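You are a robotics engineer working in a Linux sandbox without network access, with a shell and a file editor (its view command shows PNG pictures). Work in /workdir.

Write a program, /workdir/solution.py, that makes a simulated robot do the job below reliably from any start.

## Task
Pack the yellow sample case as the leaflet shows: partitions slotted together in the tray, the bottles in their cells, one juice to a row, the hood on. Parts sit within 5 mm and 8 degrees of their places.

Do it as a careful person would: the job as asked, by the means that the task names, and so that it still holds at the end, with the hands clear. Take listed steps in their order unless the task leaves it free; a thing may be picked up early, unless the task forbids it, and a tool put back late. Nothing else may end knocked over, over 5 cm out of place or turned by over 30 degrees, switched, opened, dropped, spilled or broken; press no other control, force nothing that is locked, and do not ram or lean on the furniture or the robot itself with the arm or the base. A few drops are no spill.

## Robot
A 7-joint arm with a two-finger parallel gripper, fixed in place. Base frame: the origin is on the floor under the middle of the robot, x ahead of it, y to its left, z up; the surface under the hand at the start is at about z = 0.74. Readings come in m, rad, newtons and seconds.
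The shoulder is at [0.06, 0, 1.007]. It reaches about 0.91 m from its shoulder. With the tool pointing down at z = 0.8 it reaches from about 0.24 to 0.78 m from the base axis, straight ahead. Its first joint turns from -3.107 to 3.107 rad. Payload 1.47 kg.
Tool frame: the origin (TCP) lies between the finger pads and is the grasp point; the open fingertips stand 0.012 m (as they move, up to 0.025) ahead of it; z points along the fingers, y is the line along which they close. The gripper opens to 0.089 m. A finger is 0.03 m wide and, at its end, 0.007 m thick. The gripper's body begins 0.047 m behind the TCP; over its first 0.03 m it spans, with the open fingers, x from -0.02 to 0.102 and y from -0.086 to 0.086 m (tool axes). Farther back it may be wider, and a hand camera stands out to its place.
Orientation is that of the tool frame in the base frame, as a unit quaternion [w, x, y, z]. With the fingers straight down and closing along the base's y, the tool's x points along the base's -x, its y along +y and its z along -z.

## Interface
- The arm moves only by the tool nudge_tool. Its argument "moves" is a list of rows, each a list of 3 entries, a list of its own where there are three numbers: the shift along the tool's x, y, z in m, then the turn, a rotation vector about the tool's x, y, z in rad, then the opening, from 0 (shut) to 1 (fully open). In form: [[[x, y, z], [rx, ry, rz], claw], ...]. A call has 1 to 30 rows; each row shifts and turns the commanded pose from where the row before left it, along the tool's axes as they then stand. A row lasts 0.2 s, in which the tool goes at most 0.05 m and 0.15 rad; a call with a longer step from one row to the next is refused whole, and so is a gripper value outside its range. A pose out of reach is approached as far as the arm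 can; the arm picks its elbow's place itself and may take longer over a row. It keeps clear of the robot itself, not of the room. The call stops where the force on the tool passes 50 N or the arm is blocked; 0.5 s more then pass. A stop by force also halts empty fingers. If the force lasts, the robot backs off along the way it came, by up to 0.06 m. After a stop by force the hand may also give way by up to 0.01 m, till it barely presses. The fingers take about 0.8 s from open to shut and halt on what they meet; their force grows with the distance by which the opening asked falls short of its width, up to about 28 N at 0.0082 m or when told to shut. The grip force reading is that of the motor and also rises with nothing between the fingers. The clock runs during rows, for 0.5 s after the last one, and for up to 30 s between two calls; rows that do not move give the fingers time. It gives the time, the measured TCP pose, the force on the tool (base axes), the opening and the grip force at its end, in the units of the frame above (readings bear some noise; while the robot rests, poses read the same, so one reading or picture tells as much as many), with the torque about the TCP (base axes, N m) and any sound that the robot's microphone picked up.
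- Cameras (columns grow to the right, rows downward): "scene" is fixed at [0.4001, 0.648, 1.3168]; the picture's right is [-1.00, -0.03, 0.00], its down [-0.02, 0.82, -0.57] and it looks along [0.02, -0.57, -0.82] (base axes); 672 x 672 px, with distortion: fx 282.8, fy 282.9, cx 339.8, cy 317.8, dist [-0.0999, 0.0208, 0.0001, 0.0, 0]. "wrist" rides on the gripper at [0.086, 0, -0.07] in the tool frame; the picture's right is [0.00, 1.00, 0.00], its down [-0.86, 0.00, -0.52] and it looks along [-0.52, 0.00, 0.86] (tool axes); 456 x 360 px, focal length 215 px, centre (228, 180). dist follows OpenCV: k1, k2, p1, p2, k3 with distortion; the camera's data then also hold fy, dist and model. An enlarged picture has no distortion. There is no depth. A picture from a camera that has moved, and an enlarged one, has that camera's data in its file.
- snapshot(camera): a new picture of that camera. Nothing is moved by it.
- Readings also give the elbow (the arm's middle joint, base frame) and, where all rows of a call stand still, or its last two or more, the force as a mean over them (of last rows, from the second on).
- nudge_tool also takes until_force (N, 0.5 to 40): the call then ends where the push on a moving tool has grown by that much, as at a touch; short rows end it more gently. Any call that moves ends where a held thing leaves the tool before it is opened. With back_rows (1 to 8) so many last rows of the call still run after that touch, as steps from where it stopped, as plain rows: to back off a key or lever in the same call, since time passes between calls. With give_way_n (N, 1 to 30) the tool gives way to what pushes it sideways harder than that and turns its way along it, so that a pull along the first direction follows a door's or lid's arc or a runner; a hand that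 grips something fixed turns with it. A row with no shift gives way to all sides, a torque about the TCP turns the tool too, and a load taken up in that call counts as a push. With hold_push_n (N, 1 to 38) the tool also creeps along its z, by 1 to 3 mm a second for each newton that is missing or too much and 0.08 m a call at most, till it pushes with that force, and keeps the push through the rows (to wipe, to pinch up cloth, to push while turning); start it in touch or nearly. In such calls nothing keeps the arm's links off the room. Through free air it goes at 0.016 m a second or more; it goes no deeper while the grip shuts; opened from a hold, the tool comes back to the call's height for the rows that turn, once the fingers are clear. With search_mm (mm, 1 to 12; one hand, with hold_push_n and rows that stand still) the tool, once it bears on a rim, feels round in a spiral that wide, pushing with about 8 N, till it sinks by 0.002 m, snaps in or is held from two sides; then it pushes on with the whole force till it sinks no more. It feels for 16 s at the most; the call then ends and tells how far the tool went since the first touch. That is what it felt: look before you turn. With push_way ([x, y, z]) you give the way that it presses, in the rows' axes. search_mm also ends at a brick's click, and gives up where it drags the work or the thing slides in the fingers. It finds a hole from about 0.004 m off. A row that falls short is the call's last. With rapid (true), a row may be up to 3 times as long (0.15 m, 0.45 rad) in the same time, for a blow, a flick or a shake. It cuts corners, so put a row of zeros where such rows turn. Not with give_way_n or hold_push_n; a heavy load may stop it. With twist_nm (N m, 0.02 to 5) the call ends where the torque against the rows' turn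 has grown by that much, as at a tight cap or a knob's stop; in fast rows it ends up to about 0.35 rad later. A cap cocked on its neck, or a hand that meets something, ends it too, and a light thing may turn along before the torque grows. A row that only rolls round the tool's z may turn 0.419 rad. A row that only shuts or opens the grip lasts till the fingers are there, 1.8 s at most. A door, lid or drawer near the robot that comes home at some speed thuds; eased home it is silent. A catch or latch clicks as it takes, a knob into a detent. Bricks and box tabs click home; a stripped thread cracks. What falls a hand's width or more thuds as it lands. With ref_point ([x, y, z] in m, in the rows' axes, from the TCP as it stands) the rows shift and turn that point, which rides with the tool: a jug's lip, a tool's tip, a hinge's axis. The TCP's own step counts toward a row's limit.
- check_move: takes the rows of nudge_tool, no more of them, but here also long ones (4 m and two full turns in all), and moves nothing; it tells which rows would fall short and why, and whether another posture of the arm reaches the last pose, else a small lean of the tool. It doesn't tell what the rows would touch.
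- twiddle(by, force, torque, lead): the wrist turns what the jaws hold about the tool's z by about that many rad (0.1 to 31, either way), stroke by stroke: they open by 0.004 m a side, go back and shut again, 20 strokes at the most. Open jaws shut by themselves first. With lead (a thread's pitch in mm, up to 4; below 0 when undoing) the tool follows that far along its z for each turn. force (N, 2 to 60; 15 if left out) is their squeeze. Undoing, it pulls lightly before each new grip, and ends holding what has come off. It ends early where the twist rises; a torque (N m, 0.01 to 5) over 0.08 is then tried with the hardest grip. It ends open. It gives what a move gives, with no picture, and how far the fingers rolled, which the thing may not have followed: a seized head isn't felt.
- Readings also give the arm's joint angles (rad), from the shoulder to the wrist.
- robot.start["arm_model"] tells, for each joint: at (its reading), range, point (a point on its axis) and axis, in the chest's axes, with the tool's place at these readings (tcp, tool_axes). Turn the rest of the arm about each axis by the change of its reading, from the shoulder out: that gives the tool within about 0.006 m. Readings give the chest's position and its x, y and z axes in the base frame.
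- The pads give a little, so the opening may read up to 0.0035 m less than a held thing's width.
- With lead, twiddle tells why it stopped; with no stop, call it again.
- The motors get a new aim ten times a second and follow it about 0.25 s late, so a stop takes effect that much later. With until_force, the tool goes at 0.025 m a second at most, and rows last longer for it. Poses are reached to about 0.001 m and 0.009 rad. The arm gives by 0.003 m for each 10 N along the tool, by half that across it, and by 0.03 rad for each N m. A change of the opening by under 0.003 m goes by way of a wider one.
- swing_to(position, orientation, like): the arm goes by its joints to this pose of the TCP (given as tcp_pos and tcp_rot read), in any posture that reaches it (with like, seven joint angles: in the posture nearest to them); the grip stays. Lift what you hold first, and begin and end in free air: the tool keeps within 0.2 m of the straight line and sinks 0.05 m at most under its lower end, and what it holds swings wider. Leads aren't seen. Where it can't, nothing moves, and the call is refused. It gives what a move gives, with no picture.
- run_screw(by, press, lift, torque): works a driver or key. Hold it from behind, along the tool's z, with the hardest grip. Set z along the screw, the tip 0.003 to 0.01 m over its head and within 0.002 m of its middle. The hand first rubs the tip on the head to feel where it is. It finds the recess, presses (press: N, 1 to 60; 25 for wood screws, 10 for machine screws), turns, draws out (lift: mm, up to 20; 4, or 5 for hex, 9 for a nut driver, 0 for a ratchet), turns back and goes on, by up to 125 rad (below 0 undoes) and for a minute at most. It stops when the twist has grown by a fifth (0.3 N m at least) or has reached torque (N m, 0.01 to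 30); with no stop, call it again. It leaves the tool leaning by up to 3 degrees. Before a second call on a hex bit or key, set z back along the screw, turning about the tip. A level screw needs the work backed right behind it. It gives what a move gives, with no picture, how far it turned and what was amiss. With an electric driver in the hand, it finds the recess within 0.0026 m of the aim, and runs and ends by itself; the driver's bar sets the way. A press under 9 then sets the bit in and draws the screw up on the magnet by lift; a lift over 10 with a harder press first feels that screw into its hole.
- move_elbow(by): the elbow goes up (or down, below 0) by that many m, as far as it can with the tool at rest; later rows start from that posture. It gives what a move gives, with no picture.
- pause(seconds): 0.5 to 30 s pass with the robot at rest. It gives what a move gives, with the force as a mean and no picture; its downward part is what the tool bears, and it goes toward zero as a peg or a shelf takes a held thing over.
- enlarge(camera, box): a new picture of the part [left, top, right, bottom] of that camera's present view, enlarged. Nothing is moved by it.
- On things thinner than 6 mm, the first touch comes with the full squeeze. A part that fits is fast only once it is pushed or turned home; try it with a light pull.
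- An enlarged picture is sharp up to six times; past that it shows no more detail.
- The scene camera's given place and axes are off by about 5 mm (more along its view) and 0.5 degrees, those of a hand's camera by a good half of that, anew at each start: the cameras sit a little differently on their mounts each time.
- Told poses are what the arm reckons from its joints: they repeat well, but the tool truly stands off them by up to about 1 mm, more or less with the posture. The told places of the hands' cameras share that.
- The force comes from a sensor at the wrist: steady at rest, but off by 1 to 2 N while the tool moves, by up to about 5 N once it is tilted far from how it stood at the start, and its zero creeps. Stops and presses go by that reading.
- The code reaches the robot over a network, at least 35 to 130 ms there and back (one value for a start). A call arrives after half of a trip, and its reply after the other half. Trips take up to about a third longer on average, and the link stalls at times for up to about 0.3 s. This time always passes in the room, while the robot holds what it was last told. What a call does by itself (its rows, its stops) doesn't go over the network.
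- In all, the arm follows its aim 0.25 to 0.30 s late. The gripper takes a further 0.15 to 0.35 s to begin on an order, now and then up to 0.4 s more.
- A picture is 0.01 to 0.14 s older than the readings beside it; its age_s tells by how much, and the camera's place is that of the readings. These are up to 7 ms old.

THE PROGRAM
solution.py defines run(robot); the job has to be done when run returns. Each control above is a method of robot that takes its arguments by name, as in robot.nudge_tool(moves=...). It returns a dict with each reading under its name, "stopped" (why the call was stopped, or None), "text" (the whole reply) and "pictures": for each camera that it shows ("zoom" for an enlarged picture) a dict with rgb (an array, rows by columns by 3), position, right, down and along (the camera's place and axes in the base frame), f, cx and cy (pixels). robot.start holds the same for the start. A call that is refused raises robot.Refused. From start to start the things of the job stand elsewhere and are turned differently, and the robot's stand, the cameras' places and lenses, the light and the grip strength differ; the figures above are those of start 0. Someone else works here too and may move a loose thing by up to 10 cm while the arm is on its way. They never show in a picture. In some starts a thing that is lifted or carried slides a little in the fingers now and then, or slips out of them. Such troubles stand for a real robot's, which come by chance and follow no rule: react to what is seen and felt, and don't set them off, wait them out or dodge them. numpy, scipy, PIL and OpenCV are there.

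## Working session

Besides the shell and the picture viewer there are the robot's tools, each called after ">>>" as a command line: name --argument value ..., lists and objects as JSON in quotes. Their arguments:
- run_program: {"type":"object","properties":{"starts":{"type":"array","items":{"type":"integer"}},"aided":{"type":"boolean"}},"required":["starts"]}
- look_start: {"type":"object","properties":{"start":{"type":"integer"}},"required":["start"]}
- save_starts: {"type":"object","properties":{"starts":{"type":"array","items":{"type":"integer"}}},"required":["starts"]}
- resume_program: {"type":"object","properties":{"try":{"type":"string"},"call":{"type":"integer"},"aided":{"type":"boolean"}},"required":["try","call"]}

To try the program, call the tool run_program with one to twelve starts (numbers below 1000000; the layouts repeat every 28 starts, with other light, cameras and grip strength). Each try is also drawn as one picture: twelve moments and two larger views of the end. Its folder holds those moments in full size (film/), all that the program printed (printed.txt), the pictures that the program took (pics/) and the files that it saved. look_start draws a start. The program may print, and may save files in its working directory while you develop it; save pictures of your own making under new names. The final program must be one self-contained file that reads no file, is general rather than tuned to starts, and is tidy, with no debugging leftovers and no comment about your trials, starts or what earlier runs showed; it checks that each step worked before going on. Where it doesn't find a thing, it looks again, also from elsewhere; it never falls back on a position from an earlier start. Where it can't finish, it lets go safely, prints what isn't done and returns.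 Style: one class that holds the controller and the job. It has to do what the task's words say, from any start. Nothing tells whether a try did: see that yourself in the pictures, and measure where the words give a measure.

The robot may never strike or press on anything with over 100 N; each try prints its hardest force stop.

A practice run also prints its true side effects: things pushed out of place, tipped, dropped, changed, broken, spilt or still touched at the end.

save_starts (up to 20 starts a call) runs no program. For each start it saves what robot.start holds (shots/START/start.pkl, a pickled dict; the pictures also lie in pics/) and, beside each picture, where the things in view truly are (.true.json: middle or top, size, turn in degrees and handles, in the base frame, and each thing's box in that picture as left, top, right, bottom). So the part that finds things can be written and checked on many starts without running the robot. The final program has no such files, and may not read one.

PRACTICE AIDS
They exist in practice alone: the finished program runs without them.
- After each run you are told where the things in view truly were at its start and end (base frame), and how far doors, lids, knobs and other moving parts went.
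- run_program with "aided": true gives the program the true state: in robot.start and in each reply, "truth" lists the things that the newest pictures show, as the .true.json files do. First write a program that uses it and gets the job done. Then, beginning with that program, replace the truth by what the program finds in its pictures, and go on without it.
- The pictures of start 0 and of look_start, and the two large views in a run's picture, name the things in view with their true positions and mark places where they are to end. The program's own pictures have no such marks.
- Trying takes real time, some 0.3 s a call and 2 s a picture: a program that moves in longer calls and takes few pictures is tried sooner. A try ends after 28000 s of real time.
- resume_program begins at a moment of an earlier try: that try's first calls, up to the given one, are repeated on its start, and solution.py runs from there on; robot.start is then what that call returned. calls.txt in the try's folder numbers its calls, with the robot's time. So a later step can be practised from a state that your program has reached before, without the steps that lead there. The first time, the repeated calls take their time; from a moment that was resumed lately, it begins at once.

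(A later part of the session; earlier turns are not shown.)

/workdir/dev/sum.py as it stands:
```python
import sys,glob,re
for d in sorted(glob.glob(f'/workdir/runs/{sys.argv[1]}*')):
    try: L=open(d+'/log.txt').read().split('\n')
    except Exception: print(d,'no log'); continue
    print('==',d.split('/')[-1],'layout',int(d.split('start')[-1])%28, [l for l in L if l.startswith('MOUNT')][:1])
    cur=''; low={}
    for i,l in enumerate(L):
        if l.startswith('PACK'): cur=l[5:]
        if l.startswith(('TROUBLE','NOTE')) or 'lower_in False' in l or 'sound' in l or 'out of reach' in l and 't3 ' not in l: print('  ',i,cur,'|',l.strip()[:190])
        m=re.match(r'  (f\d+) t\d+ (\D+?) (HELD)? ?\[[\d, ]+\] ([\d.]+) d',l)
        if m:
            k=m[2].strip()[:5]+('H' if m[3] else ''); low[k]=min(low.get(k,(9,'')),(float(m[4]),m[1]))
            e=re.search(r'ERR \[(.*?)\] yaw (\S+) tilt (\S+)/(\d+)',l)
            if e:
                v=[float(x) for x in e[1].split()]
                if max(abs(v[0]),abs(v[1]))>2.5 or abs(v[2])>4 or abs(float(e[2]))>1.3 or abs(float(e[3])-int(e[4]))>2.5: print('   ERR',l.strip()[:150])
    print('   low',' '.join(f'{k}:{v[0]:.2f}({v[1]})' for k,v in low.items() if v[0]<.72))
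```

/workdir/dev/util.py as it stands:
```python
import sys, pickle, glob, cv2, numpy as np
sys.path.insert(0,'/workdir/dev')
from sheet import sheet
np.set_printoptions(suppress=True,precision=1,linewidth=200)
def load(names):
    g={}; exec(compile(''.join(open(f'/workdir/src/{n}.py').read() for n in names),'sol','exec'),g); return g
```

>>> run_program --starts '[100,101,102,103,104,105,106,108,109,110,111,113]' --aided true

```text
start 100: the program ran to its end; ended at 517 s after 406 calls; force stops 0; side effects: none; picture: runs/017_start100/film.png
truly, at the start (base frame, m): shelf tray middle [0.342, 0.495, 0.765], turned -91.0 degrees; long partition middle [0.111, 0.723, 0.786], turned -27.0 degrees; short partition middle [0.068, 0.637, 0.786], turned -27.0 degrees; short partition middle [0.089, 0.68, 0.786], turned -27.0 degrees; orange juice bottle middle [0.308, 0.738, 0.796], turned -114.0 degrees; orange juice bottle middle [0.153, 0.538, 0.796], turned -126.0 degrees; orange juice bottle middle [0.423, 0.61, 0.796], turned 104.0 degrees; apple juice bottle middle [0.42, 0.297, 0.796], turned 171.0 degrees; apple juice bottle middle [0.483, 0.368, 0.796], turned 56.0 degrees; apple juice bottle middle [0.522, 0.531, 0.796], turned 0.0 degrees; case hood middle [0.641, 0.317, 0.805], turned -29.0 degrees
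truly, at the end (base frame, m): shelf tray middle [0.341, 0.495, 0.765], turned -91.0 degrees; case hood middle [0.342, 0.496, 0.824], turned 89.0 degrees; leaflet middle [0.53, 0.763, 0.873], turned -51.0 degrees; partition holder middle [0.088, 0.678, 0.752], turned -27.0 degrees

start 101: the program crashed; ended at 356 s after 256 calls; force stops 0; side effects: none; picture: runs/017_start101/film.png
truly, at the start (base frame, m): shelf tray middle [0.299, 0.439, 0.765], turned 157.0 degrees; long partition middle [0.143, 0.729, 0.786], turned -51.0 degrees; short partition middle [0.068, 0.669, 0.786], turned -51.0 degrees; short partition middle [0.106, 0.699, 0.786], turned -51.0 degrees; orange juice bottle middle [0.205, 0.577, 0.796], turned -180.0 degrees; orange juice bottle middle [0.018, 0.611, 0.796], turned -44.0 degrees; orange juice bottle middle [0.337, 0.583, 0.796], turned 135.0 degrees; apple juice bottle middle [0.209, 0.361, 0.796], turned -105.0 degrees; apple juice bottle middle [0.081, 0.503, 0.796], turned 13.0 degrees; apple juice bottle middle [0.403, 0.286, 0.796], turned -79.0 degrees; case hood middle [0.583, 0.178, 0.805], turned -147.0 degrees; leaflet middle [0.604, 0.574, 0.873], turned -55.0 degrees
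truly, at the end (base frame, m): shelf tray middle [0.3, 0.437, 0.765], turned 156.0 degrees; long partition middle [0.301, 0.437, 0.783], turned 156.0 degrees; short partition middle [0.323, 0.428, 0.783], turned -114.0 degrees; short partition middle [0.279, 0.447, 0.783], turned -114.0 degrees; orange juice bottle middle [0.29, 0.415, 0.799], turned 163.0 degrees; orange juice bottle middle [-0.097, 0.697, 0.761], turned 5.0 degrees; orange juice bottle middle [0.334, 0.395, 0.799], turned 126.0 degrees; apple juice bottle middle [0.209, 0.361, 0.796], turned -105.0 degrees; apple juice bottle middle [0.081, 0.503, 0.796], turned 13.0 degrees; apple juice bottle middle [0.403, 0.286, 0.796], turned -79.0 degrees; case hood middle [0.583, 0.178, 0.805], turned -147.0 degrees; partition holder middle [0.106, 0.699, 0.752], turned -52.0 degrees
the orange bottle slipped out of the fingers; looking again
Traceback (most recent call last):
  File "solution.py", line 1018, in run
    try: d.run()
         ~~~~~^^
  File "solution.py", line 960, in run
    self.persist(self.pack, part)
    ~~~~~~~~~~~~^^^^^^^^^^^^^^^^^
  File "solution.py", line 944, in persist
    return step(*what)
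  File "solution.py", line 1012, in pack
    try: super().pack(part)
         ~~~~~~~~~~~~^^^^^^
  File "solution.py", line 936, in pack
    self.fetch(part)
    ~~~~~~~~~~^^^^^^
  File "solution.py", line 850, in fetch
    self.stand_up(part)
    ^^^^^^^^^^^^^
AttributeError: 'Debug' object has no attribute 'stand_up'

start 102: the program ran to its end; ended at 559 s after 436 calls; force stops 0; side effects: none; picture: runs/017_start102/film.png
truly, at the start (base frame, m): shelf tray middle [0.512, 0.157, 0.765], turned -85.0 degrees; long partition middle [0.459, 0.408, 0.786], turned -87.0 degrees; short partition middle [0.363, 0.403, 0.786], turned -87.0 degrees; short partition middle [0.411, 0.405, 0.786], turned -87.0 degrees; orange juice bottle middle [0.387, 0.301, 0.796], turned -139.0 degrees; orange juice bottle middle [0.64, 0.486, 0.796], turned -117.0 degrees; orange juice bottle middle [0.495, 0.011, 0.796], turned -76.0 degrees; apple juice bottle middle [0.34, -0.132, 0.796], turned 4.0 degrees; apple juice bottle middle [0.382, 0.196, 0.796], turned 35.0 degrees; apple juice bottle middle [0.537, 0.284, 0.796], turned -115.0 degrees; case hood middle [0.597, -0.195, 0.805], turned 70.0 degrees; partition holder middle [0.409, 0.405, 0.752], turned -87.0 degrees
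truly, at the end (base frame, m): shelf tray middle [0.512, 0.157, 0.765], turned -85.0 degrees; case hood middle [0.51, 0.158, 0.824], turned -85.0 degrees; leaflet middle [0.786, 0.163, 0.873], turned -100.0 degrees; partition holder middle [0.409, 0.405, 0.752], turned -87.0 degrees
the hood slipped out of the fingers; looking again

start 103: the program crashed; ended at 458 s after 358 calls; force stops 0; side effects: none; picture: runs/017_start103/film.png
truly, at the start (base frame, m): shelf tray middle [0.42, 0.438, 0.765], turned -54.0 degrees; long partition middle [0.164, 0.671, 0.786], turned -37.0 degrees; short partition middle [0.105, 0.595, 0.786], turned -37.0 degrees; short partition middle [0.134, 0.633, 0.786], turned -37.0 degrees; orange juice bottle middle [0.199, 0.551, 0.796], turned 21.0 degrees; orange juice bottle middle [0.518, 0.289, 0.796], turned 163.0 degrees; orange juice bottle middle [0.273, 0.668, 0.796], turned -125.0 degrees; apple juice bottle middle [0.276, 0.425, 0.796], turned -102.0 degrees; apple juice bottle middle [0.347, 0.288, 0.796], turned 133.0 degrees; apple juice bottle middle [0.507, 0.499, 0.796], turned 33.0 degrees; case hood middle [0.625, 0.171, 0.805], turned 175.0 degrees; leaflet middle [0.672, 0.553, 0.873], turned -45.0 degrees
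truly, at the end (base frame, m): shelf tray middle [0.421, 0.44, 0.765], turned -54.0 degrees; long partition middle [0.422, 0.439, 0.783], turned -54.0 degrees; short partition middle [0.408, 0.459, 0.783], turned -144.0 degrees; short partition middle [0.436, 0.42, 0.783], turned -144.0 degrees; orange juice bottle middle [0.471, 0.415, 0.799], turned -10.0 degrees; orange juice bottle middle [0.441, 0.454, 0.799], turned -177.0 degrees; orange juice bottle middle [0.414, 0.492, 0.799], turned -144.0 degrees; apple juice bottle middle [0.403, 0.426, 0.799], turned -114.0 degrees; apple juice bottle middle [0.303, 0.356, 0.761], turned -148.0 degrees; apple juice bottle middle [0.373, 0.464, 0.799], turned 42.0 degrees; case hood middle [0.625, 0.171, 0.805], turned 175.0 degrees; partition holder middle [0.133, 0.631, 0.752], turned -37.0 degrees; leaflet middle [0.672, 0.553, 0.873], turned -45.0 degrees
the apple bottle slipped out of the fingers; looking again
Traceback (most recent call last):
  File "solution.py", line 1018, in run
    try: d.run()
         ~~~~~^^
  File "solution.py", line 960, in run
    self.persist(self.pack, part)
    ~~~~~~~~~~~~^^^^^^^^^^^^^^^^^
  File "solution.py", line 944, in persist
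    return step(*what)
  File "solution.py", line 1012, in pack
    try: super().pack(part)
         ~~~~~~~~~~~~^^^^^^
  File "solution.py", line 936, in pack
    self.fetch(part)
    ~~~~~~~~~~^^^^^^
  File "solution.py", line 850, in fetch
    self.stand_up(part)
    ^^^^^^^^^^^^^
AttributeError: 'Debug' object has no attribute 'stand_up'

start 104: the program crashed; ended at 529 s after 407 calls; force stops 0; side effects: none; picture: runs/017_start104/film.png
truly, at the start (base frame, m): shelf tray middle [0.253, 0.65, 0.765], turned -52.0 degrees; long partition middle [0.121, 0.641, 0.786], turned -35.0 degrees; short partition middle [0.067, 0.562, 0.786], turned -35.0 degrees; short partition middle [0.094, 0.601, 0.786], turned -35.0 degrees; orange juice bottle middle [0.024, 0.484, 0.796], turned 99.0 degrees; orange juice bottle middle [0.324, 0.347, 0.796], turned -110.0 degrees; orange juice bottle middle [0.285, 0.454, 0.796], turned -36.0 degrees; apple juice bottle middle [0.139, 0.423, 0.796], turned 6.0 degrees; apple juice bottle middle [0.35, 0.25, 0.796], turned 147.0 degrees; apple juice bottle middle [0.443, 0.409, 0.796], turned 117.0 degrees; case hood middle [0.66, 0.225, 0.805], turned 133.0 degrees; leaflet middle [0.536, 0.654, 0.873], turned -54.0 degrees
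truly, at the end (base frame, m): shelf tray middle [0.26, 0.655, 0.765], turned -47.0 degrees; long partition middle [0.26, 0.655, 0.783], turned -47.0 degrees; short partition middle [0.244, 0.673, 0.783], turned -138.0 degrees; short partition middle [0.278, 0.637, 0.783], turned -136.0 degrees; orange juice bottle middle [0.277, 0.672, 0.799], turned 72.0 degrees; orange juice bottle middle [0.244, 0.705, 0.799], turned -88.0 degrees; orange juice bottle middle [0.31, 0.636, 0.799], turned -32.0 degrees; apple juice bottle middle [0.242, 0.639, 0.799], turned 1.0 degrees; apple juice bottle middle [0.43, 0.331, 0.761], turned 98.0 degrees; apple juice bottle middle [0.209, 0.673, 0.799], turned 143.0 degrees; case hood middle [0.66, 0.225, 0.805], turned 133.0 degrees; leaflet middle [0.536, 0.654, 0.873], turned -54.0 degrees
the orange bottle slipped out of the fingers; looking again
the apple bottle slipped out of the fingers; looking again
the apple bottle slipped out of the fingers; looking again
Traceback (most recent call last):
  File "solution.py", line 1018, in run
    try: d.run()
         ~~~~~^^
  File "solution.py", line 960, in run
    self.persist(self.pack, part)
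    ~~~~~~~~~~~~^^^^^^^^^^^^^^^^^
  File "solution.py", line 944, in persist
    return step(*what)
  File "solution.py", line 1012, in pack
    try: super().pack(part)
         ~~~~~~~~~~~~^^^^^^
  File "solution.py", line 936, in pack
    self.fetch(part)
    ~~~~~~~~~~^^^^^^
  File "solution.py", line 850, in fetch
    self.stand_up(part)
    ^^^^^^^^^^^^^
AttributeError: 'Debug' object has no attribute 'stand_up'

start 105: the program ran to its end; ended at 562 s after 439 calls; force stops 0; side effects: none; picture: runs/017_start105/film.png
truly, at the start (base frame, m): shelf tray middle [0.533, 0.139, 0.765], turned -180.0 degrees; long partition middle [0.605, 0.425, 0.786], turned -118.0 degrees; short partition middle [0.521, 0.47, 0.786], turned -118.0 degrees; short partition middle [0.563, 0.448, 0.786], turned -118.0 degrees; orange juice bottle middle [0.455, 0.602, 0.796], turned -75.0 degrees; orange juice bottle middle [0.518, 0.329, 0.796], turned -24.0 degrees; orange juice bottle middle [0.539, 0.562, 0.796], turned 69.0 degrees; apple juice bottle middle [0.677, 0.071, 0.796], turned -36.0 degrees; apple juice bottle middle [0.661, 0.256, 0.796], turned 31.0 degrees; apple juice bottle middle [0.442, 0.036, 0.796], turned -50.0 degrees; case hood middle [0.591, -0.114, 0.805], turned -64.0 degrees; partition holder middle [0.562, 0.449, 0.752], turned -118.0 degrees
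truly, at the end (base frame, m): shelf tray middle [0.533, 0.139, 0.765], turned -180.0 degrees; case hood middle [0.533, 0.14, 0.824], turned 0.0 degrees; leaflet middle [0.888, 0.172, 0.873], turned -79.0 degrees; partition holder middle [0.561, 0.449, 0.752], turned -118.0 degrees
the hood slipped out of the fingers; looking again

start 106: the program ran to its end; ended at 630 s after 480 calls; force stops 0; side effects: none; picture: runs/017_start106/film.png
truly, at the start (base frame, m): shelf tray middle [0.207, 0.586, 0.765], turned 53.0 degrees; long partition middle [0.093, 0.732, 0.786], turned -58.0 degrees; short partition middle [0.011, 0.68, 0.786], turned -58.0 degrees; short partition middle [0.052, 0.706, 0.786], turned -58.0 degrees; orange juice bottle middle [0.382, 0.613, 0.796], turned -128.0 degrees; orange juice bottle middle [0.178, 0.748, 0.796], turned -68.0 degrees; orange juice bottle middle [0.447, 0.482, 0.796], turned 133.0 degrees; apple juice bottle middle [0.277, 0.406, 0.796], turned -166.0 degrees; apple juice bottle middle [0.363, 0.458, 0.796], turned -61.0 degrees; apple juice bottle middle [0.401, 0.535, 0.796], turned 171.0 degrees; case hood middle [0.563, 0.342, 0.805], turned -81.0 degrees; leaflet middle [0.467, 0.748, 0.873], turned -48.0 degrees; partition holder middle [0.051, 0.705, 0.752], turned -58.0 degrees
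truly, at the end (base frame, m): case hood middle [0.208, 0.585, 0.824], turned -126.0 degrees; partition holder middle [0.051, 0.705, 0.752], turned -58.0 degrees; leaflet middle [0.467, 0.748, 0.873], turned -48.0 degrees
the orange bottle slipped out of the fingers; looking again
the orange bottle slipped out of the fingers; looking again
the apple bottle slipped out of the fingers; looking again

start 108: the program ran to its end; ended at 489 s after 405 calls; force stops 0; side effects: none; picture: runs/017_start108/film.png
truly, at the start (base frame, m): shelf tray middle [0.327, 0.339, 0.765], turned 46.0 degrees; long partition middle [0.201, 0.466, 0.786], turned -45.0 degrees; short partition middle [0.133, 0.399, 0.786], turned -45.0 degrees; short partition middle [0.167, 0.432, 0.786], turned -45.0 degrees; orange juice bottle middle [0.394, 0.448, 0.796], turned 105.0 degrees; orange juice bottle middle [0.466, 0.312, 0.796], turned 98.0 degrees; orange juice bottle middle [0.324, 0.616, 0.796], turned -119.0 degrees; apple juice bottle middle [0.344, 0.187, 0.796], turned 109.0 degrees; apple juice bottle middle [0.438, 0.106, 0.796], turned 11.0 degrees; apple juice bottle middle [0.416, 0.249, 0.796], turned 38.0 degrees; case hood middle [0.689, 0.089, 0.805], turned -88.0 degrees; leaflet middle [0.61, 0.502, 0.873], turned -50.0 degrees; partition holder middle [0.166, 0.431, 0.752], turned -45.0 degrees
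truly, at the end (base frame, m): shelf tray middle [0.327, 0.34, 0.765], turned 46.0 degrees; case hood middle [0.326, 0.34, 0.824], turned -134.0 degrees; partition holder middle [0.165, 0.431, 0.752], turned -45.0 degrees; leaflet middle [0.61, 0.502, 0.873], turned -50.0 degrees

start 109: the program ran to its end; ended at 260 s after 164 calls; force stops 0; side effects: none; picture: runs/017_start109/film.png
truly, at the start (base frame, m): shelf tray middle [0.485, 0.177, 0.765], turned 146.0 degrees; long partition middle [0.626, 0.535, 0.786], turned -81.0 degrees; short partition middle [0.531, 0.52, 0.786], turned -81.0 degrees; short partition middle [0.579, 0.528, 0.786], turned -81.0 degrees; orange juice bottle middle [0.456, 0.541, 0.796], turned 177.0 degrees; orange juice bottle middle [0.619, 0.351, 0.796], turned -92.0 degrees; orange juice bottle middle [0.451, 0.349, 0.796], turned 120.0 degrees; apple juice bottle middle [0.659, 0.1, 0.796], turned 163.0 degrees; apple juice bottle middle [0.517, 0.035, 0.796], turned -103.0 degrees; apple juice bottle middle [0.39, 0.002, 0.796], turned -42.0 degrees; case hood middle [0.546, -0.1, 0.805], turned -99.0 degrees
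truly, at the end (base frame, m): shelf tray middle [0.485, 0.177, 0.765], turned 146.0 degrees; long partition middle [0.626, 0.535, 0.786], turned -81.0 degrees; short partition middle [0.531, 0.52, 0.786], turned -81.0 degrees; short partition middle [0.579, 0.528, 0.786], turned -81.0 degrees; orange juice bottle middle [0.456, 0.541, 0.796], turned 177.0 degrees; orange juice bottle middle [0.619, 0.351, 0.796], turned -92.0 degrees; orange juice bottle middle [0.451, 0.349, 0.796], turned 120.0 degrees; apple juice bottle middle [0.659, 0.1, 0.796], turned 163.0 degrees; apple juice bottle middle [0.517, 0.035, 0.796], turned -103.0 degrees; apple juice bottle middle [0.39, 0.002, 0.796], turned -42.0 degrees; case hood middle [0.546, -0.1, 0.805], turned -99.0 degrees; partition holder middle [0.577, 0.527, 0.752], turned -81.0 degrees; leaflet middle [0.842, 0.243, 0.873], turned -88.0 degrees
the holder is out of reach and there is no room to draw it in; looking again
the holder is out of reach and there is no room to draw it in; looking again
the holder is out of reach and there is no room to draw it in; looking again
the holder is out of reach and there is no room to draw it in; looking again
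the holder is out of reach and there is no room to draw it in; looking again
Stopped: the holder is out of reach and there is no room to draw it in. Not packed: long partition, short partition, short partition, orange bottle, orange bottle, orange bottle, apple bottle, apple bottle, apple bottle, hood

start 110: the program ran to its end; ended at 330 s after 229 calls; force stops 0; side effects: none; picture: runs/017_start110/film.png
truly, at the start (base frame, m): shelf tray middle [0.387, 0.506, 0.765], turned 113.0 degrees; long partition middle [0.155, 0.72, 0.786], turned -50.0 degrees; short partition middle [0.081, 0.658, 0.786], turned -50.0 degrees; short partition middle [0.118, 0.689, 0.786], turned -50.0 degrees; orange juice bottle middle [0.431, 0.351, 0.796], turned -15.0 degrees; orange juice bottle middle [0.167, 0.437, 0.796], turned 44.0 degrees; orange juice bottle middle [0.268, 0.615, 0.796], turned 93.0 degrees; apple juice bottle middle [0.381, 0.273, 0.796], turned -146.0 degrees; apple juice bottle middle [0.229, 0.377, 0.796], turned -125.0 degrees; apple juice bottle middle [0.274, 0.442, 0.796], turned 48.0 degrees; case hood middle [0.519, 0.086, 0.805], turned -30.0 degrees; leaflet middle [0.545, 0.663, 0.873], turned -36.0 degrees
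truly, at the end (base frame, m): shelf tray middle [0.388, 0.507, 0.765], turned 113.0 degrees; long partition middle [0.388, 0.506, 0.783], turned -67.0 degrees; short partition middle [0.212, 0.587, 0.741], turned -56.0 degrees; short partition middle [0.379, 0.527, 0.783], turned -157.0 degrees; orange juice bottle middle [0.431, 0.351, 0.796], turned -15.0 degrees; orange juice bottle middle [0.167, 0.437, 0.796], turned 44.0 degrees; orange juice bottle middle [0.268, 0.615, 0.796], turned 93.0 degrees; apple juice bottle middle [0.381, 0.273, 0.796], turned -146.0 degrees; apple juice bottle middle [0.229, 0.377, 0.796], turned -125.0 degrees; apple juice bottle middle [0.274, 0.442, 0.796], turned 48.0 degrees; case hood middle [0.519, 0.086, 0.805], turned -30.0 degrees; partition holder middle [0.117, 0.688, 0.752], turned -50.0 degrees; leaflet middle [0.545, 0.663, 0.873], turned -36.0 degrees
the short partition slipped out of the fingers; looking again
the short partition is not in its slot; looking again
the short partition is not in its slot; looking again
the short partition is not in its slot; looking again
the short partition is not in its slot; looking again
Stopped: the short partition is not in its slot. Not packed: short partition, orange bottle, orange bottle, orange bottle, apple bottle, apple bottle, apple bottle, hood

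start 111: the program ran to its end; ended at 660 s after 548 calls; force stops 0; side effects: jc cross1 is still touched; picture: runs/017_start111/film.png
truly, at the start (base frame, m): shelf tray middle [0.318, 0.623, 0.765], turned -67.0 degrees; long partition middle [0.097, 0.711, 0.786], turned -51.0 degrees; short partition middle [0.022, 0.651, 0.786], turned -51.0 degrees; short partition middle [0.06, 0.681, 0.786], turned -51.0 degrees; orange juice bottle middle [0.1, 0.527, 0.796], turned -132.0 degrees; orange juice bottle middle [0.168, 0.498, 0.796], turned -142.0 degrees; orange juice bottle middle [0.222, 0.46, 0.796], turned 56.0 degrees; apple juice bottle middle [0.381, 0.461, 0.796], turned -128.0 degrees; apple juice bottle middle [0.356, 0.251, 0.796], turned -64.0 degrees; apple juice bottle middle [0.465, 0.187, 0.796], turned 38.0 degrees; case hood middle [0.521, 0.404, 0.805], turned -149.0 degrees; partition holder middle [0.058, 0.68, 0.752], turned -51.0 degrees
truly, at the end (base frame, m): shelf tray middle [0.324, 0.601, 0.765], turned -68.0 degrees; long partition middle [0.324, 0.6, 0.783], turned -68.0 degrees; short partition middle [0.022, 0.651, 0.786], turned -51.0 degrees; short partition middle [0.325, 0.574, 0.912], turned -158.0 degrees; orange juice bottle middle [0.1, 0.527, 0.796], turned -132.0 degrees; orange juice bottle middle [0.168, 0.498, 0.796], turned -142.0 degrees; orange juice bottle middle [0.222, 0.46, 0.796], turned 56.0 degrees; apple juice bottle middle [0.381, 0.461, 0.796], turned -128.0 degrees; apple juice bottle middle [0.356, 0.251, 0.796], turned -64.0 degrees; apple juice bottle middle [0.465, 0.187, 0.796], turned 38.0 degrees; case hood middle [0.521, 0.404, 0.805], turned -149.0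 degrees; leaflet middle [0.425, 0.825, 0.873], turned -43.0 degrees; partition holder middle [0.058, 0.68, 0.752], turned -51.0 degrees
blocked: short partition
blocked: short partition
blocked: short partition
blocked: short partition
the short partition does not go in; looking again
blocked: short partition
blocked: short partition
blocked: short partition
blocked: short partition
the short partition does not go in; looking again
blocked: short partition
blocked: short partition
blocked: short partition
blocked: short partition
the short partition does not go in; looking again
blocked: short partition
blocked: short partition
blocked: short partition
blocked: short partition
the short partition does not go in; looking again
blocked: short partition
blocked: short partition
blocked: short partition
blocked: short partition
the short partition does not go in; looking again
blocked: short partition
blocked: short partition
blocked: short partition
blocked: short partition
Stopped: the short partition does not go in. Not packed: short partition, short partition, orange bottle, orange bottle, orange bottle, apple bottle, apple bottle, apple bottle, hood

start 113: the program ran to its end; ended at 435 s after 340 calls; force stops 0; side effects: none; picture: runs/017_start113/film.png
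truly, at the start (base frame, m): shelf tray middle [0.353, 0.504, 0.765], turned -52.0 degrees; long partition middle [0.173, 0.758, 0.786], turned -43.0 degrees; short partition middle [0.108, 0.687, 0.786], turned -43.0 degrees; short partition middle [0.14, 0.722, 0.786], turned -43.0 degrees; orange juice bottle middle [0.475, 0.371, 0.796], turned 122.0 degrees; orange juice bottle middle [0.201, 0.486, 0.796], turned 94.0 degrees; orange juice bottle middle [0.106, 0.553, 0.796], turned -49.0 degrees; apple juice bottle middle [0.325, 0.377, 0.796], turned 63.0 degrees; apple juice bottle middle [0.181, 0.569, 0.796], turned 26.0 degrees; apple juice bottle middle [0.309, 0.671, 0.796], turned -132.0 degrees; case hood middle [0.598, 0.271, 0.805], turned -4.0 degrees
truly, at the end (base frame, m): shelf tray middle [0.353, 0.504, 0.765], turned -52.0 degrees; long partition middle [0.353, 0.503, 0.783], turned -52.0 degrees; short partition middle [0.338, 0.522, 0.783], turned -143.0 degrees; short partition middle [0.368, 0.485, 0.783], turned -143.0 degrees; orange juice bottle middle [0.499, 0.351, 0.798], turned 119.0 degrees; orange juice bottle middle [0.372, 0.519, 0.799], turned 83.0 degrees; orange juice bottle middle [0.343, 0.558, 0.799], turned -71.0 degrees; apple juice bottle middle [0.325, 0.377, 0.796], turned 63.0 degrees; apple juice bottle middle [0.181, 0.569, 0.796], turned 26.0 degrees; apple juice bottle middle [0.309, 0.671, 0.796], turned -132.0 degrees; case hood middle [0.604, 0.265, 0.805], turned -3.0 degrees; leaflet middle [0.525, 0.7, 0.873], turned -45.0 degrees
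the orange bottle slipped out of the fingers; looking again
the orange bottle is not where it was; looking again
the orange bottle is not where it was; looking again
the orange bottle is not where it was; looking again
the orange bottle is not where it was; looking again
Stopped: the orange bottle is not where it was. Not packed: orange bottle, apple bottle, apple bottle, apple bottle, hood
```

```bash
cd /workdir && python dev/sum.py 017 | cut -c1-200 | awk '!(/lower_in False/ && c++>6)' | head -120
```

```text
== 017_start100 layout 16 ['MOUNT [ 0.6  0.7 -2.8] [0.1 4.3 3.4]']
   0  | t5 ['out of reach, approached as far as the arm can: row 1'] [ 410.   142.4 1009.9] [-0.2 -0.1  0.1]
   low holde:0.68(f25)
== 017_start101 layout 17 ['MOUNT [-0.2 -0.2  1.9] [1.9 1.9 3.5]']
   ERR f19 t132 short partition HELD [19, 20] 0.83 d [ -8.9   0.4 -11.8] [-0.   3.4 -0.2] ERR [ 0.1  0.4 14.6] yaw -0.3 tilt 3.5/0
   ERR f21 t134 short partition HELD [21, 22] 0.90 d [ 2.5  0.3 -9.7] [ 0.2 -2.7 -0.2] ERR [ 0.8 -0.4  5.6] yaw -0.2 tilt 2.7/3
   99 orange bottle t306 | TROUBLE RuntimeError('the orange bottle slipped out of the fingers') 28 ['pack', 'pack', 'put_in', 'aim', 'look_at', 'go', 'travel', 'follow', 'send']
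   104 orange bottle t342 | TROUBLE AttributeError("'Debug' object has no attribute 'stand_up'") 11 ['pack', 'pack', 'fetch']
   low 
== 017_start102 layout 18 ['MOUNT [-0.1  2.1 -1.1] [ 7.4 -2.2 -1.6]']
   0  | t4 ['out of reach, approached as far as the arm can: row 1'] [ 372.7  119.  1087.1] [ 0.1 -0.1  0. ]
   163 hood t468 | TROUBLE RuntimeError('the hood slipped out of the fingers') 22 ['pack', 'pack', 'fetch', 'rise', 'line', 'follow', 'send']
   low orang:0.64(f47) orangH:0.71(f48)
== 017_start103 layout 19 ['MOUNT [0.6 0.1 3.2] [1.8 3.5 4.1]']
   0  | t4 ['out of reach, approached as far as the arm can: row 1'] [ 474.7  243.8 1010. ] [0.1 0.1 0.1]
   146 apple bottle t420 | TROUBLE RuntimeError('the apple bottle slipped out of the fingers') 22 ['pack', 'pack', 'fetch', 'rise', 'line', 'follow', 'send']
   151 apple bottle t451 | TROUBLE AttributeError("'Debug' object has no attribute 'stand_up'") 11 ['pack', 'pack', 'fetch']
   low orang:0.69(f33)
== 017_start104 layout 20 ['MOUNT [-1.8  1.7 -2.8] [-1.4  6.8  5.8]']
   0  | t4 ['out of reach, approached as far as the arm can: row 1'] [ 386.8  329.3 1010.2] [ 0.3 -0.2  0.4]
   81 orange bottle t240 | TROUBLE RuntimeError('the orange bottle slipped out of the fingers') 28 ['pack', 'pack', 'put_in', 'aim', 'look_at', 'go', 'travel', 'follow', 'send']
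   119 apple bottle t366 | TROUBLE RuntimeError('the apple bottle slipped out of the fingers') 22 ['pack', 'pack', 'fetch', 'rise', 'line', 'follow', 'send']
   157 apple bottle t488 | TROUBLE RuntimeError('the apple bottle slipped out of the fingers') 28 ['pack', 'pack', 'put_in', 'aim', 'look_at', 'go', 'travel', 'follow', 'send']
   162 apple bottle t523 | TROUBLE AttributeError("'Debug' object has no attribute 'stand_up'") 11 ['pack', 'pack', 'fetch']
   low orangH:0.69(f34)
== 017_start105 layout 21 ['MOUNT [-2.3 -1.4  0.4] [ 5.  -0.   0.1]']
   161 hood t470 | TROUBLE RuntimeError('the hood slipped out of the fingers') 22 ['pack', 'pack', 'fetch', 'rise', 'line', 'follow', 'send']
   low orang:0.67(f33)
== 017_start106 layout 22 ['MOUNT [-1.6 -0.5  2.2] [-1.5  5.9  5.2]']
   0  | t2 ['out of reach, approached as far as the arm can: row 1'] [ 244.3  414.6 1020.2] [-0.1 -0.1 -0.2]
   66 orange bottle t190 | TROUBLE RuntimeError('the orange bottle slipped out of the fingers') 22 ['pack', 'pack', 'fetch', 'rise', 'line', 'follow', 'send']
   89 orange bottle t279 | TROUBLE RuntimeError('the orange bottle slipped out of the fingers') 22 ['pack', 'pack', 'fetch', 'rise', 'line', 'follow', 'send']
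   143 apple bottle t454 | TROUBLE RuntimeError('the apple bottle slipped out of the fingers') 22 ['pack', 'pack', 'fetch', 'rise', 'line', 'follow', 'send']
   low hood:0.70(f78)
== 017_start108 layout 24 ['MOUNT [-0.3  2.4  1.5] [ 3.5 -1.   0.3]']
   low hood:0.69(f75)
== 017_start109 layout 25 ['MOUNT [ 0.4  1.8 -2.5] [0.5 4.4 3.3]']
   0  | t4 ['out of reach, approached as far as the arm can: row 1'] [ 364.9  125.2 1099.7] [ 0.   0.  -0.2]
   15 long partition t55 | TROUBLE RuntimeError('the holder is out of reach and there is no room to draw it in') 13 ['pack', 'pack', 'fetch', 'draw_holder_in']
   23 long partition t88 | TROUBLE RuntimeError('the holder is out of reach and there is no room to draw it in') 13 ['pack', 'pack', 'fetch', 'draw_holder_in']
   31 long partition t128 | TROUBLE RuntimeError('the holder is out of reach and there is no room to draw it in') 13 ['pack', 'pack', 'fetch', 'draw_holder_in']
   39 long partition t169 | TROUBLE RuntimeError('the holder is out of reach and there is no room to draw it in') 13 ['pack', 'pack', 'fetch', 'draw_holder_in']
   47 long partition t206 | TROUBLE RuntimeError('the holder is out of reach and there is no room to draw it in') 13 ['pack', 'pack', 'fetch', 'draw_holder_in']
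   55 long partition t244 | TROUBLE RuntimeError('the holder is out of reach and there is no room to draw it in') 13 ['pack', 'pack', 'fetch', 'draw_holder_in']
   low 
== 017_start110 layout 26 ['MOUNT [-0.3  0.3  3.5] [-4.6 -3.4  0. ]']
   0  | t4 ['out of reach, approached as far as the arm can: row 1'] [ 458.2  274.6 1036.6] [0.1 0.2 0.1]
   49 short partition t153 | TROUBLE RuntimeError('the short partition slipped out of the fingers') 28 ['pack', 'pack', 'put_in', 'aim', 'look_at', 'go', 'travel', 'follow', 'send']
   ERR f28 t206 short partition  [31, 32] 0.26 d [ 3.1 -0.8  0. ] [-6.6 -0.   0.1] ERR [-134.3  -57.6   38.5] yaw 5.8 tilt 6.6/90
   55 short partition t194 | TROUBLE RuntimeError('the short partition is not in its slot') 16 ['pack', 'pack', 'fetch', 'locate', 'locate_rack']
   ERR f30 t238 short partition  [39, 40] 0.27 d [ 2.4 -0.6  0. ] [-6.6 -0.   0.1] ERR [-135.1  -57.3   38.5] yaw 5.8 tilt 6.6/90
   61 short partition t224 | TROUBLE RuntimeError('the short partition is not in its slot') 16 ['pack', 'pack', 'fetch', 'locate', 'locate_rack']
   ERR f32 t268 short partition  [47, 48] 0.25 d [4.  1.5 0. ] [ 7. -0.  0.] ERR [-133.   -54.4   51.8] yaw 5.7 tilt 7.0/90
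   67 short partition t255 | TROUBLE RuntimeError('the short partition is not in its slot') 16 ['pack', 'pack', 'fetch', 'locate', 'locate_rack']
   ERR f34 t299 short partition  [55, 56] 0.24 d [ 1.7 -0.7  0. ] [-6.7 -0.   0. ] ERR [-135.5  -57.9   38.3] yaw 5.6 tilt 6.7/90
   73 short partition t286 | TROUBLE RuntimeError('the short partition is not in its slot') 16 ['pack', 'pack', 'fetch', 'locate', 'locate_rack']
   ERR f36 t329 short partition  [63, 64] 0.18 d [0.2 0.  0. ] [-0.4 -0.   0.2] ERR [-137.   -56.6   44.7] yaw 5.8 tilt 0.4/90
   79 short partition t316 | TROUBLE RuntimeError('the short partition is not in its slot') 16 ['pack', 'pack', 'fetch', 'locate', 'locate_rack']
   low short:0.18(f36)
== 017_start111 layout 27 ['MOUNT [-0.8  1.4 -1.4] [1.5 5.5 3.4]']
   0  | t2 ['out of reach, approached as far as the arm can: row 1'] [  95.4  427.6 1056.9] [-0.1 -0.3  0.1]
   ERR f19 t126 short partition HELD [19, 20] 0.72 d [8.3 2.7 0.8] [ 1.2 -5.1 -0.2] ERR [ 4.8  2.5 -0.1] yaw 0.1 tilt 5.4/0
   ERR f21 t128 short partition HELD [21, 22] 0.70 d [-0.1  0.  -1.8] [-0.  -0.3 -0.1] ERR [ 3.9  2.6 -1.5] yaw -0.3 tilt 0.3/5
   42 short partition t96 | lower_in False left 41.2 [-0.5  0.   0.9]
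   ERR f23 t146 short partition HELD [23, 24] 0.69 d [ 5.2  0.  -0.9] [ 0.  -3.3  0.1] ERR [ 6.6  1.8 -2.6] yaw -0.3 tilt 3.7/5
   51 short partition t96 | lower_in False left 38.0 [0.  0.3 0.9]
   ERR f25 t163 short partition HELD [25, 26] 0.68 d [ 0.4  0.  -1.2] [ 0.  -0.5  0. ] ERR [ 6.2  2.2 -4.2] yaw -0.5 tilt 0.6/9
   60 short partition t96 | lower_in False left 36.6 [ 0.3 -0.3  1.2]
   ERR f27 t180 short partition HELD [27, 28] 0.65 d [ 1.1 -0.  -0.6] [-0.  -0.8 -0. ] ERR [ 6.9  2.  -5.5] yaw 0.1 tilt 0.8/9
   69 short partition t96 | lower_in False left 36.6 [ 0.4 -0.3  0.8]
   70 short partition t96 | TROUBLE RuntimeError('the short partition does not go in') 10 ['pack', 'pack', 'put_in']
   ERR f29 t219 short partition HELD [34, 35] 0.66 d [ 0.  -0.  -0.7] [ 0.1 -0.2  0.2] ERR [ 7.   2.3 -6. ] yaw -0.0 tilt 0.6/10
   ERR f31 t221 short partition HELD [36, 37] 0.65 d [1.1 0.1 0.5] [ 0.1 -0.5  0. ] ERR [ 7.2  2.  -5.8] yaw -0.0 tilt 0.4/10
   84 short partition t212 | lower_in False left 36.4 [-0.2  0.1  1.1]
   ERR f33 t239 short partition HELD [38, 39] 0.64 d [ 0.8 -0.   0.1] [ 0.  -0.4  0. ] ERR [ 7.8  2.6 -5.4] yaw -0.0 tilt 0.6/11
   93 short partition t212 | lower_in False left 36.4 [0.  0.5 1.4]
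   ERR f35 t257 short partition HELD [40, 41] 0.63 d [ 0.1  0.  -0.5] [ 0.1 -0.2  0.1] ERR [ 8.3  2.3 -5.7] yaw 0.7 tilt 0.4/11
   102 short partition t212 | lower_in False left 36.1 [0.1 0.2 1. ]
   ERR f37 t276 short partition HELD [42, 43] 0.64 d [-0.2 -0.1  0.1] [-0.   0.1  0. ] ERR [ 8.   2.1 -6.1] yaw 0.1 tilt 0.3/12
   112 short partition t212 | TROUBLE RuntimeError('the short partition does not go in') 10 ['pack', 'pack', 'put_in']
   ERR f39 t314 short partition HELD [49, 50] 0.65 d [-1.6 -0.1 -1. ] [-0.1  0.6  0. ] ERR [ 7.   1.7 -6.7] yaw 0.0 tilt 0.7/11
   ERR f41 t318 short partition HELD [51, 52] 0.63 d [1.  0.1 0.5] [ 0.1 -0.4 -0.1] ERR [ 7.3  2.3 -6.4] yaw 0.5 tilt 0.2/11
   ERR f43 t337 short partition HELD [53, 54] 0.65 d [ 0.2 -0.  -0.2] [-0.  -0.2 -0. ] ERR [ 7.5  2.3 -6.9] yaw 0.3 tilt 0.2/11
   ERR f45 t355 short partition HELD [55, 56] 0.63 d [0.7 0.  0.3] [ 0.  -0.3  0. ] ERR [ 8.1  2.6 -6.1] yaw -0.1 tilt 0.3/11
   ERR f47 t372 short partition HELD [57, 58] 0.61 d [ 0.2 -0.   0.1] [-0.  -0.2  0. ] ERR [ 8.6  1.7 -6.1] yaw 0.5 tilt 0.3/12
   154 short partition t307 | TROUBLE RuntimeError('the short partition does not go in') 10 ['pack', 'pack', 'put_in']
   ERR f49 t407 short partition HELD [63, 64] 0.63 d [-1.3 -0.1 -0.9] [-0.   0.5  0.1] ERR [ 7.4  2.5 -6.7] yaw 0.6 tilt 0.4/12
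   ERR f51 t409 short partition HELD [65, 66] 0.62 d [1.4 0.1 1.1] [ 0.  -0.5 -0.1] ERR [ 8.4  1.6 -5.9] yaw 0.5 tilt 0.4/11
   ERR f53 t428 short partition HELD [67, 68] 0.63 d [-0.4 -0.  -0.4] [0.  0.1 0. ] ERR [ 8.2  2.6 -6. ] yaw 0.5 tilt 0.2/12
   ERR f55 t447 short partition HELD [69, 70] 0.64 d [ 0.1 -0.  -0. ] [-0.1 -0.  -0.1] ERR [ 8.3  2.1 -6.5] yaw -0.1 tilt 0.2/11
   ERR f57 t465 short partition HELD [71, 72] 0.61 d [ 0.5 -0.  -0.1] [ 0.  -0.3  0. ] ERR [ 8.7  2.2 -6.3] yaw 0.3 tilt 0.6/11
   196 short partition t400 | TROUBLE RuntimeError('the short partition does not go in') 10 ['pack', 'pack', 'put_in']
   ERR f59 t500 short partition HELD [77, 78] 0.63 d [-1.2 -0.1 -0.6] [0.  0.5 0.1] ERR [ 7.7  1.7 -7.3] yaw 0.1 tilt 0.2/12
   ERR f61 t502 short partition HELD [79, 80] 0.63 d [1.  0.1 0.9] [ 0.  -0.3 -0.1] ERR [ 8.1  2.3 -6. ] yaw 0.1 tilt 0.2/12
   ERR f63 t520 short partition HELD [81, 82] 0.61 d [-0.1  0.  -0. ] [ 0.  0. -0.] ERR [ 8.4  1.9 -6.2] yaw 0.1 tilt 0.3/12
   ERR f65 t537 short partition HELD [83, 84] 0.62 d [ 0.1 -0.   0. ] [-0. -0. -0.] ERR [ 8.1  2.8 -6.2] yaw 0.4 tilt 0.1/12
   ERR f67 t554 short partition HELD [85, 86] 0.63 d [-0.1 -0.   0.1] [0.  0.1 0. ] ERR [ 8.5  1.5 -6.5] yaw 0.4 tilt 0.4/12
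   238 short partition t493 | TROUBLE RuntimeError('the short partition does not go in') 10 ['pack', 'pack', 'put_in']
   ERR f69 t589 short partition HELD [91, 92] 0.64 d [-1.7 -0.1 -0.9] [-0.1  0.7  0. ] ERR [ 7.6  2.  -6.3] yaw 0.6 tilt 0.8/12
   ERR f71 t591 short partition HELD [93, 94] 0.61 d [ 7.3  0.2 -0. ] [ 0.1 -4.1  0. ] ERR [11.4  2.6 -7.6] yaw 0.7 tilt 4.4/11
   ERR f73 t608 short partition HELD [95, 96] 0.59 d [-2.3 -0.  -0.7] [-0.  1. -0.] ERR [ 9.5  2.4 -8. ] yaw 0.2 tilt 1.1/15
   ERR f75 t626 short partition HELD [97, 98] 0.61 d [-0.5 -0.  -0. ] [-0.   0.3 -0. ] ERR [ 9.5  2.5 -8.2] yaw 0.6 tilt 0.2/14
   ERR f77 t644 short partition HELD [99, 100] 0.62 d [-0.6  0.   0.1] [-0.   0.4 -0. ] ERR [ 8.9  1.9 -8.5] yaw 0.3 tilt 0.7/14
   280 short partition t582 | TROUBLE RuntimeError('the short partition does not go in') 10 ['pack', 'pack', 'put_in']
   low shortH:0.59(f73)
== 017_start113 layout 1 ['MOUNT [ 0.2  1.5 -1.7] [-2.9  5.1 -1. ]']
   0  | t2 ['out of reach, approached as far as the arm can: row 1'] [  72.8  350.3 1010.1] [ 0.  -0.3  0.2]
   106 orange bottle t309 | TROUBLE RuntimeError('the orange bottle slipped out of the fingers') 22 ['pack', 'pack', 'fetch', 'rise', 'line', 'follow', 'send']
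   ERR f56 t346 orange bottle  [49] 0.16 d [ 0.   4.1 18.8] [ 0.3  0.  -0. ] ERR [37.   2.3 24.5] yaw 0.0 tilt 90.0/28
   111 orange bottle t340 | TROUBLE RuntimeError('the orange bottle is not where it was') 13 ['pack', 'pack', 'fetch', 'locate']
   ERR f57 t369 orange bottle  [55] 0.21 d [ 0.  -3.7 15.9] [-3. -0.  0.] ERR [37.  -2.  19.3] yaw 0.0 tilt 90.0/28
   116 orange bottle t361 | TROUBLE RuntimeError('the orange bottle is not where it was') 13 ['pack', 'pack', 'fetch', 'locate']
   ERR f58 t391 orange bottle  [61] 0.20 d [ 0.  -3.2 19.4] [ 0.1  0.  -0. ] ERR [37.  -1.7 24.8] yaw 0.0 tilt 90.0/28
   121 orange bottle t384 | TROUBLE RuntimeError('the orange bottle is not where it was') 13 ['pack', 'pack', 'fetch', 'locate']
   ERR f59 t414 orange bottle  [67] 0.20 d [ 0.  -3.7 14.8] [-0.7 -0.   0. ] ERR [37.  -3.5 19. ] yaw 0.0 tilt 90.0/28
   126 orange bottle t406 | TROUBLE RuntimeError('the orange bottle is not where it was') 13 ['pack', 'pack', 'fetch', 'locate']
   ERR f60 t435 orange bottle  [73] 0.18 d [ 0.   3.6 -6.2] [ 0.2  0.  -0. ] ERR [ 37.   -0.5 -24.7] yaw 0.0 tilt 90.0/28
   131 orange bottle t428 | TROUBLE RuntimeError('the orange bottle is not where it was') 13 ['pack', 'pack', 'fetch', 'locate']
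   low orang:0.16(f56) orangH:0.66(f42)
```

```bash
cd /workdir && sed -n 30,42p runs/017_start111/log.txt | cut -c1-170; sed -n 30,48p runs/017_start101/log.txt | cut -c1-170; python dev/rp.py 017_start111 19 && cp /tmp/s.png /tmp/s1.png; python dev/rp.py 017_start101 19 21
```

```text
  f17 t106 short partition  [17, 18] 0.93 d [ 0.3 -0.1 -0.3] [-2.1  0.   0. ] ERR [-0.1 -0.9 -0.4] yaw -0.4 tilt 2.1/2
  f18 t106 short partition  [17, 18] 0.82 d [0.1 0.1 0. ] [-2.  0.  0.] ERR [-0.5 -1.1 -0.1] yaw -0.4 tilt 2.0/2
  grasp short partition lean 0 roll -0.69 stretch 0.589 w 2.8 [1.234, 0.876, 0.492, 1.26, -0.417, 1.103, -0.482]
  f19 t126 short partition HELD [19, 20] 0.72 d [8.3 2.7 0.8] [ 1.2 -5.1 -0.2] ERR [ 4.8  2.5 -0.1] yaw 0.1 tilt 5.4/0
  f20 t126 tray  [19, 20] 0.93 d [-0.6  0.3  0. ] [ 0.   0.  -0.1] ERR [-1.3 -0.6 -0. ] yaw -0.4 tilt 0.0/0
   at [-0.2 -0.4 92.3] yaw 0.22 tilt 0.19 F [-0.6  0.2  0.3]
  f21 t128 short partition HELD [21, 22] 0.70 d [-0.1  0.  -1.8] [-0.  -0.3 -0.1] ERR [ 3.9  2.6 -1.5] yaw -0.3 tilt 0.3/5
  f22 t128 tray  [21, 22] 0.98 d [0.1 0.1 0. ] [0.  0.  0.3] ERR [-1.2 -0.5 -0. ] yaw -0.2 tilt 0.0/0
   at [ 0.5 -0.4 84.7] yaw -0.16 tilt 0.30 F [ 0.1  0.1 -0.1]
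   at [-0.3  1.1 84.8] yaw 0.40 tilt 0.31 F [-0.5  0.3 -0.1]
   at [-0.7 -0.  75.5] yaw -0.17 tilt 0.32 F [ 0.   0.1 -0.2]
   at [ 0.8 -0.6 43.4] yaw -0.16 tilt 0.30 F [-0.1  0.2  0.1]
   t142 ['stopped in row 3: the force on the tool changed by as much as was asked; the commanded pos'] [304.2 591.4 864.1] [-0.5  0.   0.9]
  f16 t113 holder  [17, 18] 0.92 d [0.3 0.4 0. ] [ 0.  0. -0.] ERR [-0.1 -0.2  0. ] yaw -0.4 tilt 0.0/0
  f17 t113 short partition  [17, 18] 0.91 d [0.  0.  0.2] [-2.1  0.1 -0.1] ERR [0.4 0.3 0.2] yaw -0.5 tilt 2.1/2
  f18 t113 short partition  [17, 18] 0.85 d [-0.1 -0.1  0.3] [-2.1 -0.1  0.1] ERR [-0.1 -0.2  0.2] yaw -0.3 tilt 2.1/2
  grasp short partition lean 0 roll -0.76 stretch 0.609 w 3.0 [1.208, 0.969, 0.489, 1.091, -0.428, 1.176, -0.569]
  f19 t132 short partition HELD [19, 20] 0.83 d [ -8.9   0.4 -11.8] [-0.   3.4 -0.2] ERR [ 0.1  0.4 14.6] yaw -0.3 tilt 3.5/0
  f20 t132 tray  [19, 20] 0.91 d [-0.2  0.7  0. ] [ 0.  0. -0.] ERR [-0.4  0.1  0. ] yaw -0.1 tilt 0.0/0
   at [ 0.7 -0.3 92.4] yaw 0.12 tilt 0.45 F [0.3 0.  0.2]
  f21 t134 short partition HELD [21, 22] 0.90 d [ 2.5  0.3 -9.7] [ 0.2 -2.7 -0.2] ERR [ 0.8 -0.4  5.6] yaw -0.2 tilt 2.7/3
  f22 t134 tray  [21, 22] 0.88 d [ 0.1 -0.   0. ] [0. 0. 0.] ERR [-0.3  0.1  0. ] yaw -0.1 tilt 0.0/0
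   at [-0.9 -0.6 84.2] yaw -0.18 tilt 0.12 F [0.1 0.1 0. ]
   at [ 0.6 -0.7 84.9] yaw 0.39 tilt 0.34 F [0.  0.1 0.2]
   at [-0.3  0.9 75.8] yaw -0.18 tilt 0.43 F [0.2 0.1 0.1]
   at [-0.   0.1 43.1] yaw -0.18 tilt 0.12 F [0.  0.3 0.2]
   t150 ['stopped in row 4: the force on the tool changed by as much as was asked; the commanded pos'] [272.  430.4 844.2] [0.1 0.1 0.2]
  lower_in True left 5.2 [0.1 0.1 0.2]
  f23 t156 tray  [23] 0.90 d [-0.4  0.2  0. ] [0.  0.  0.2] ERR [-0.7  0.3  0. ] yaw 0.1 tilt 0.0/0
  f24 t156 short partition  [23] 0.93 d [-0.4  0.5 -0. ] [ 0.   0.3 -0.3] ERR [-0.1  0.6 -0. ] yaw -0.2 tilt 0.3/0
PACK short partition t156
  f25 t166 holder  [24, 25] 0.90 d [0.3 0.1 0. ] [ 0.   0.  -0.1] ERR [ 0.2 -0.2  0. ] yaw -0.5 tilt 0.0/0
```

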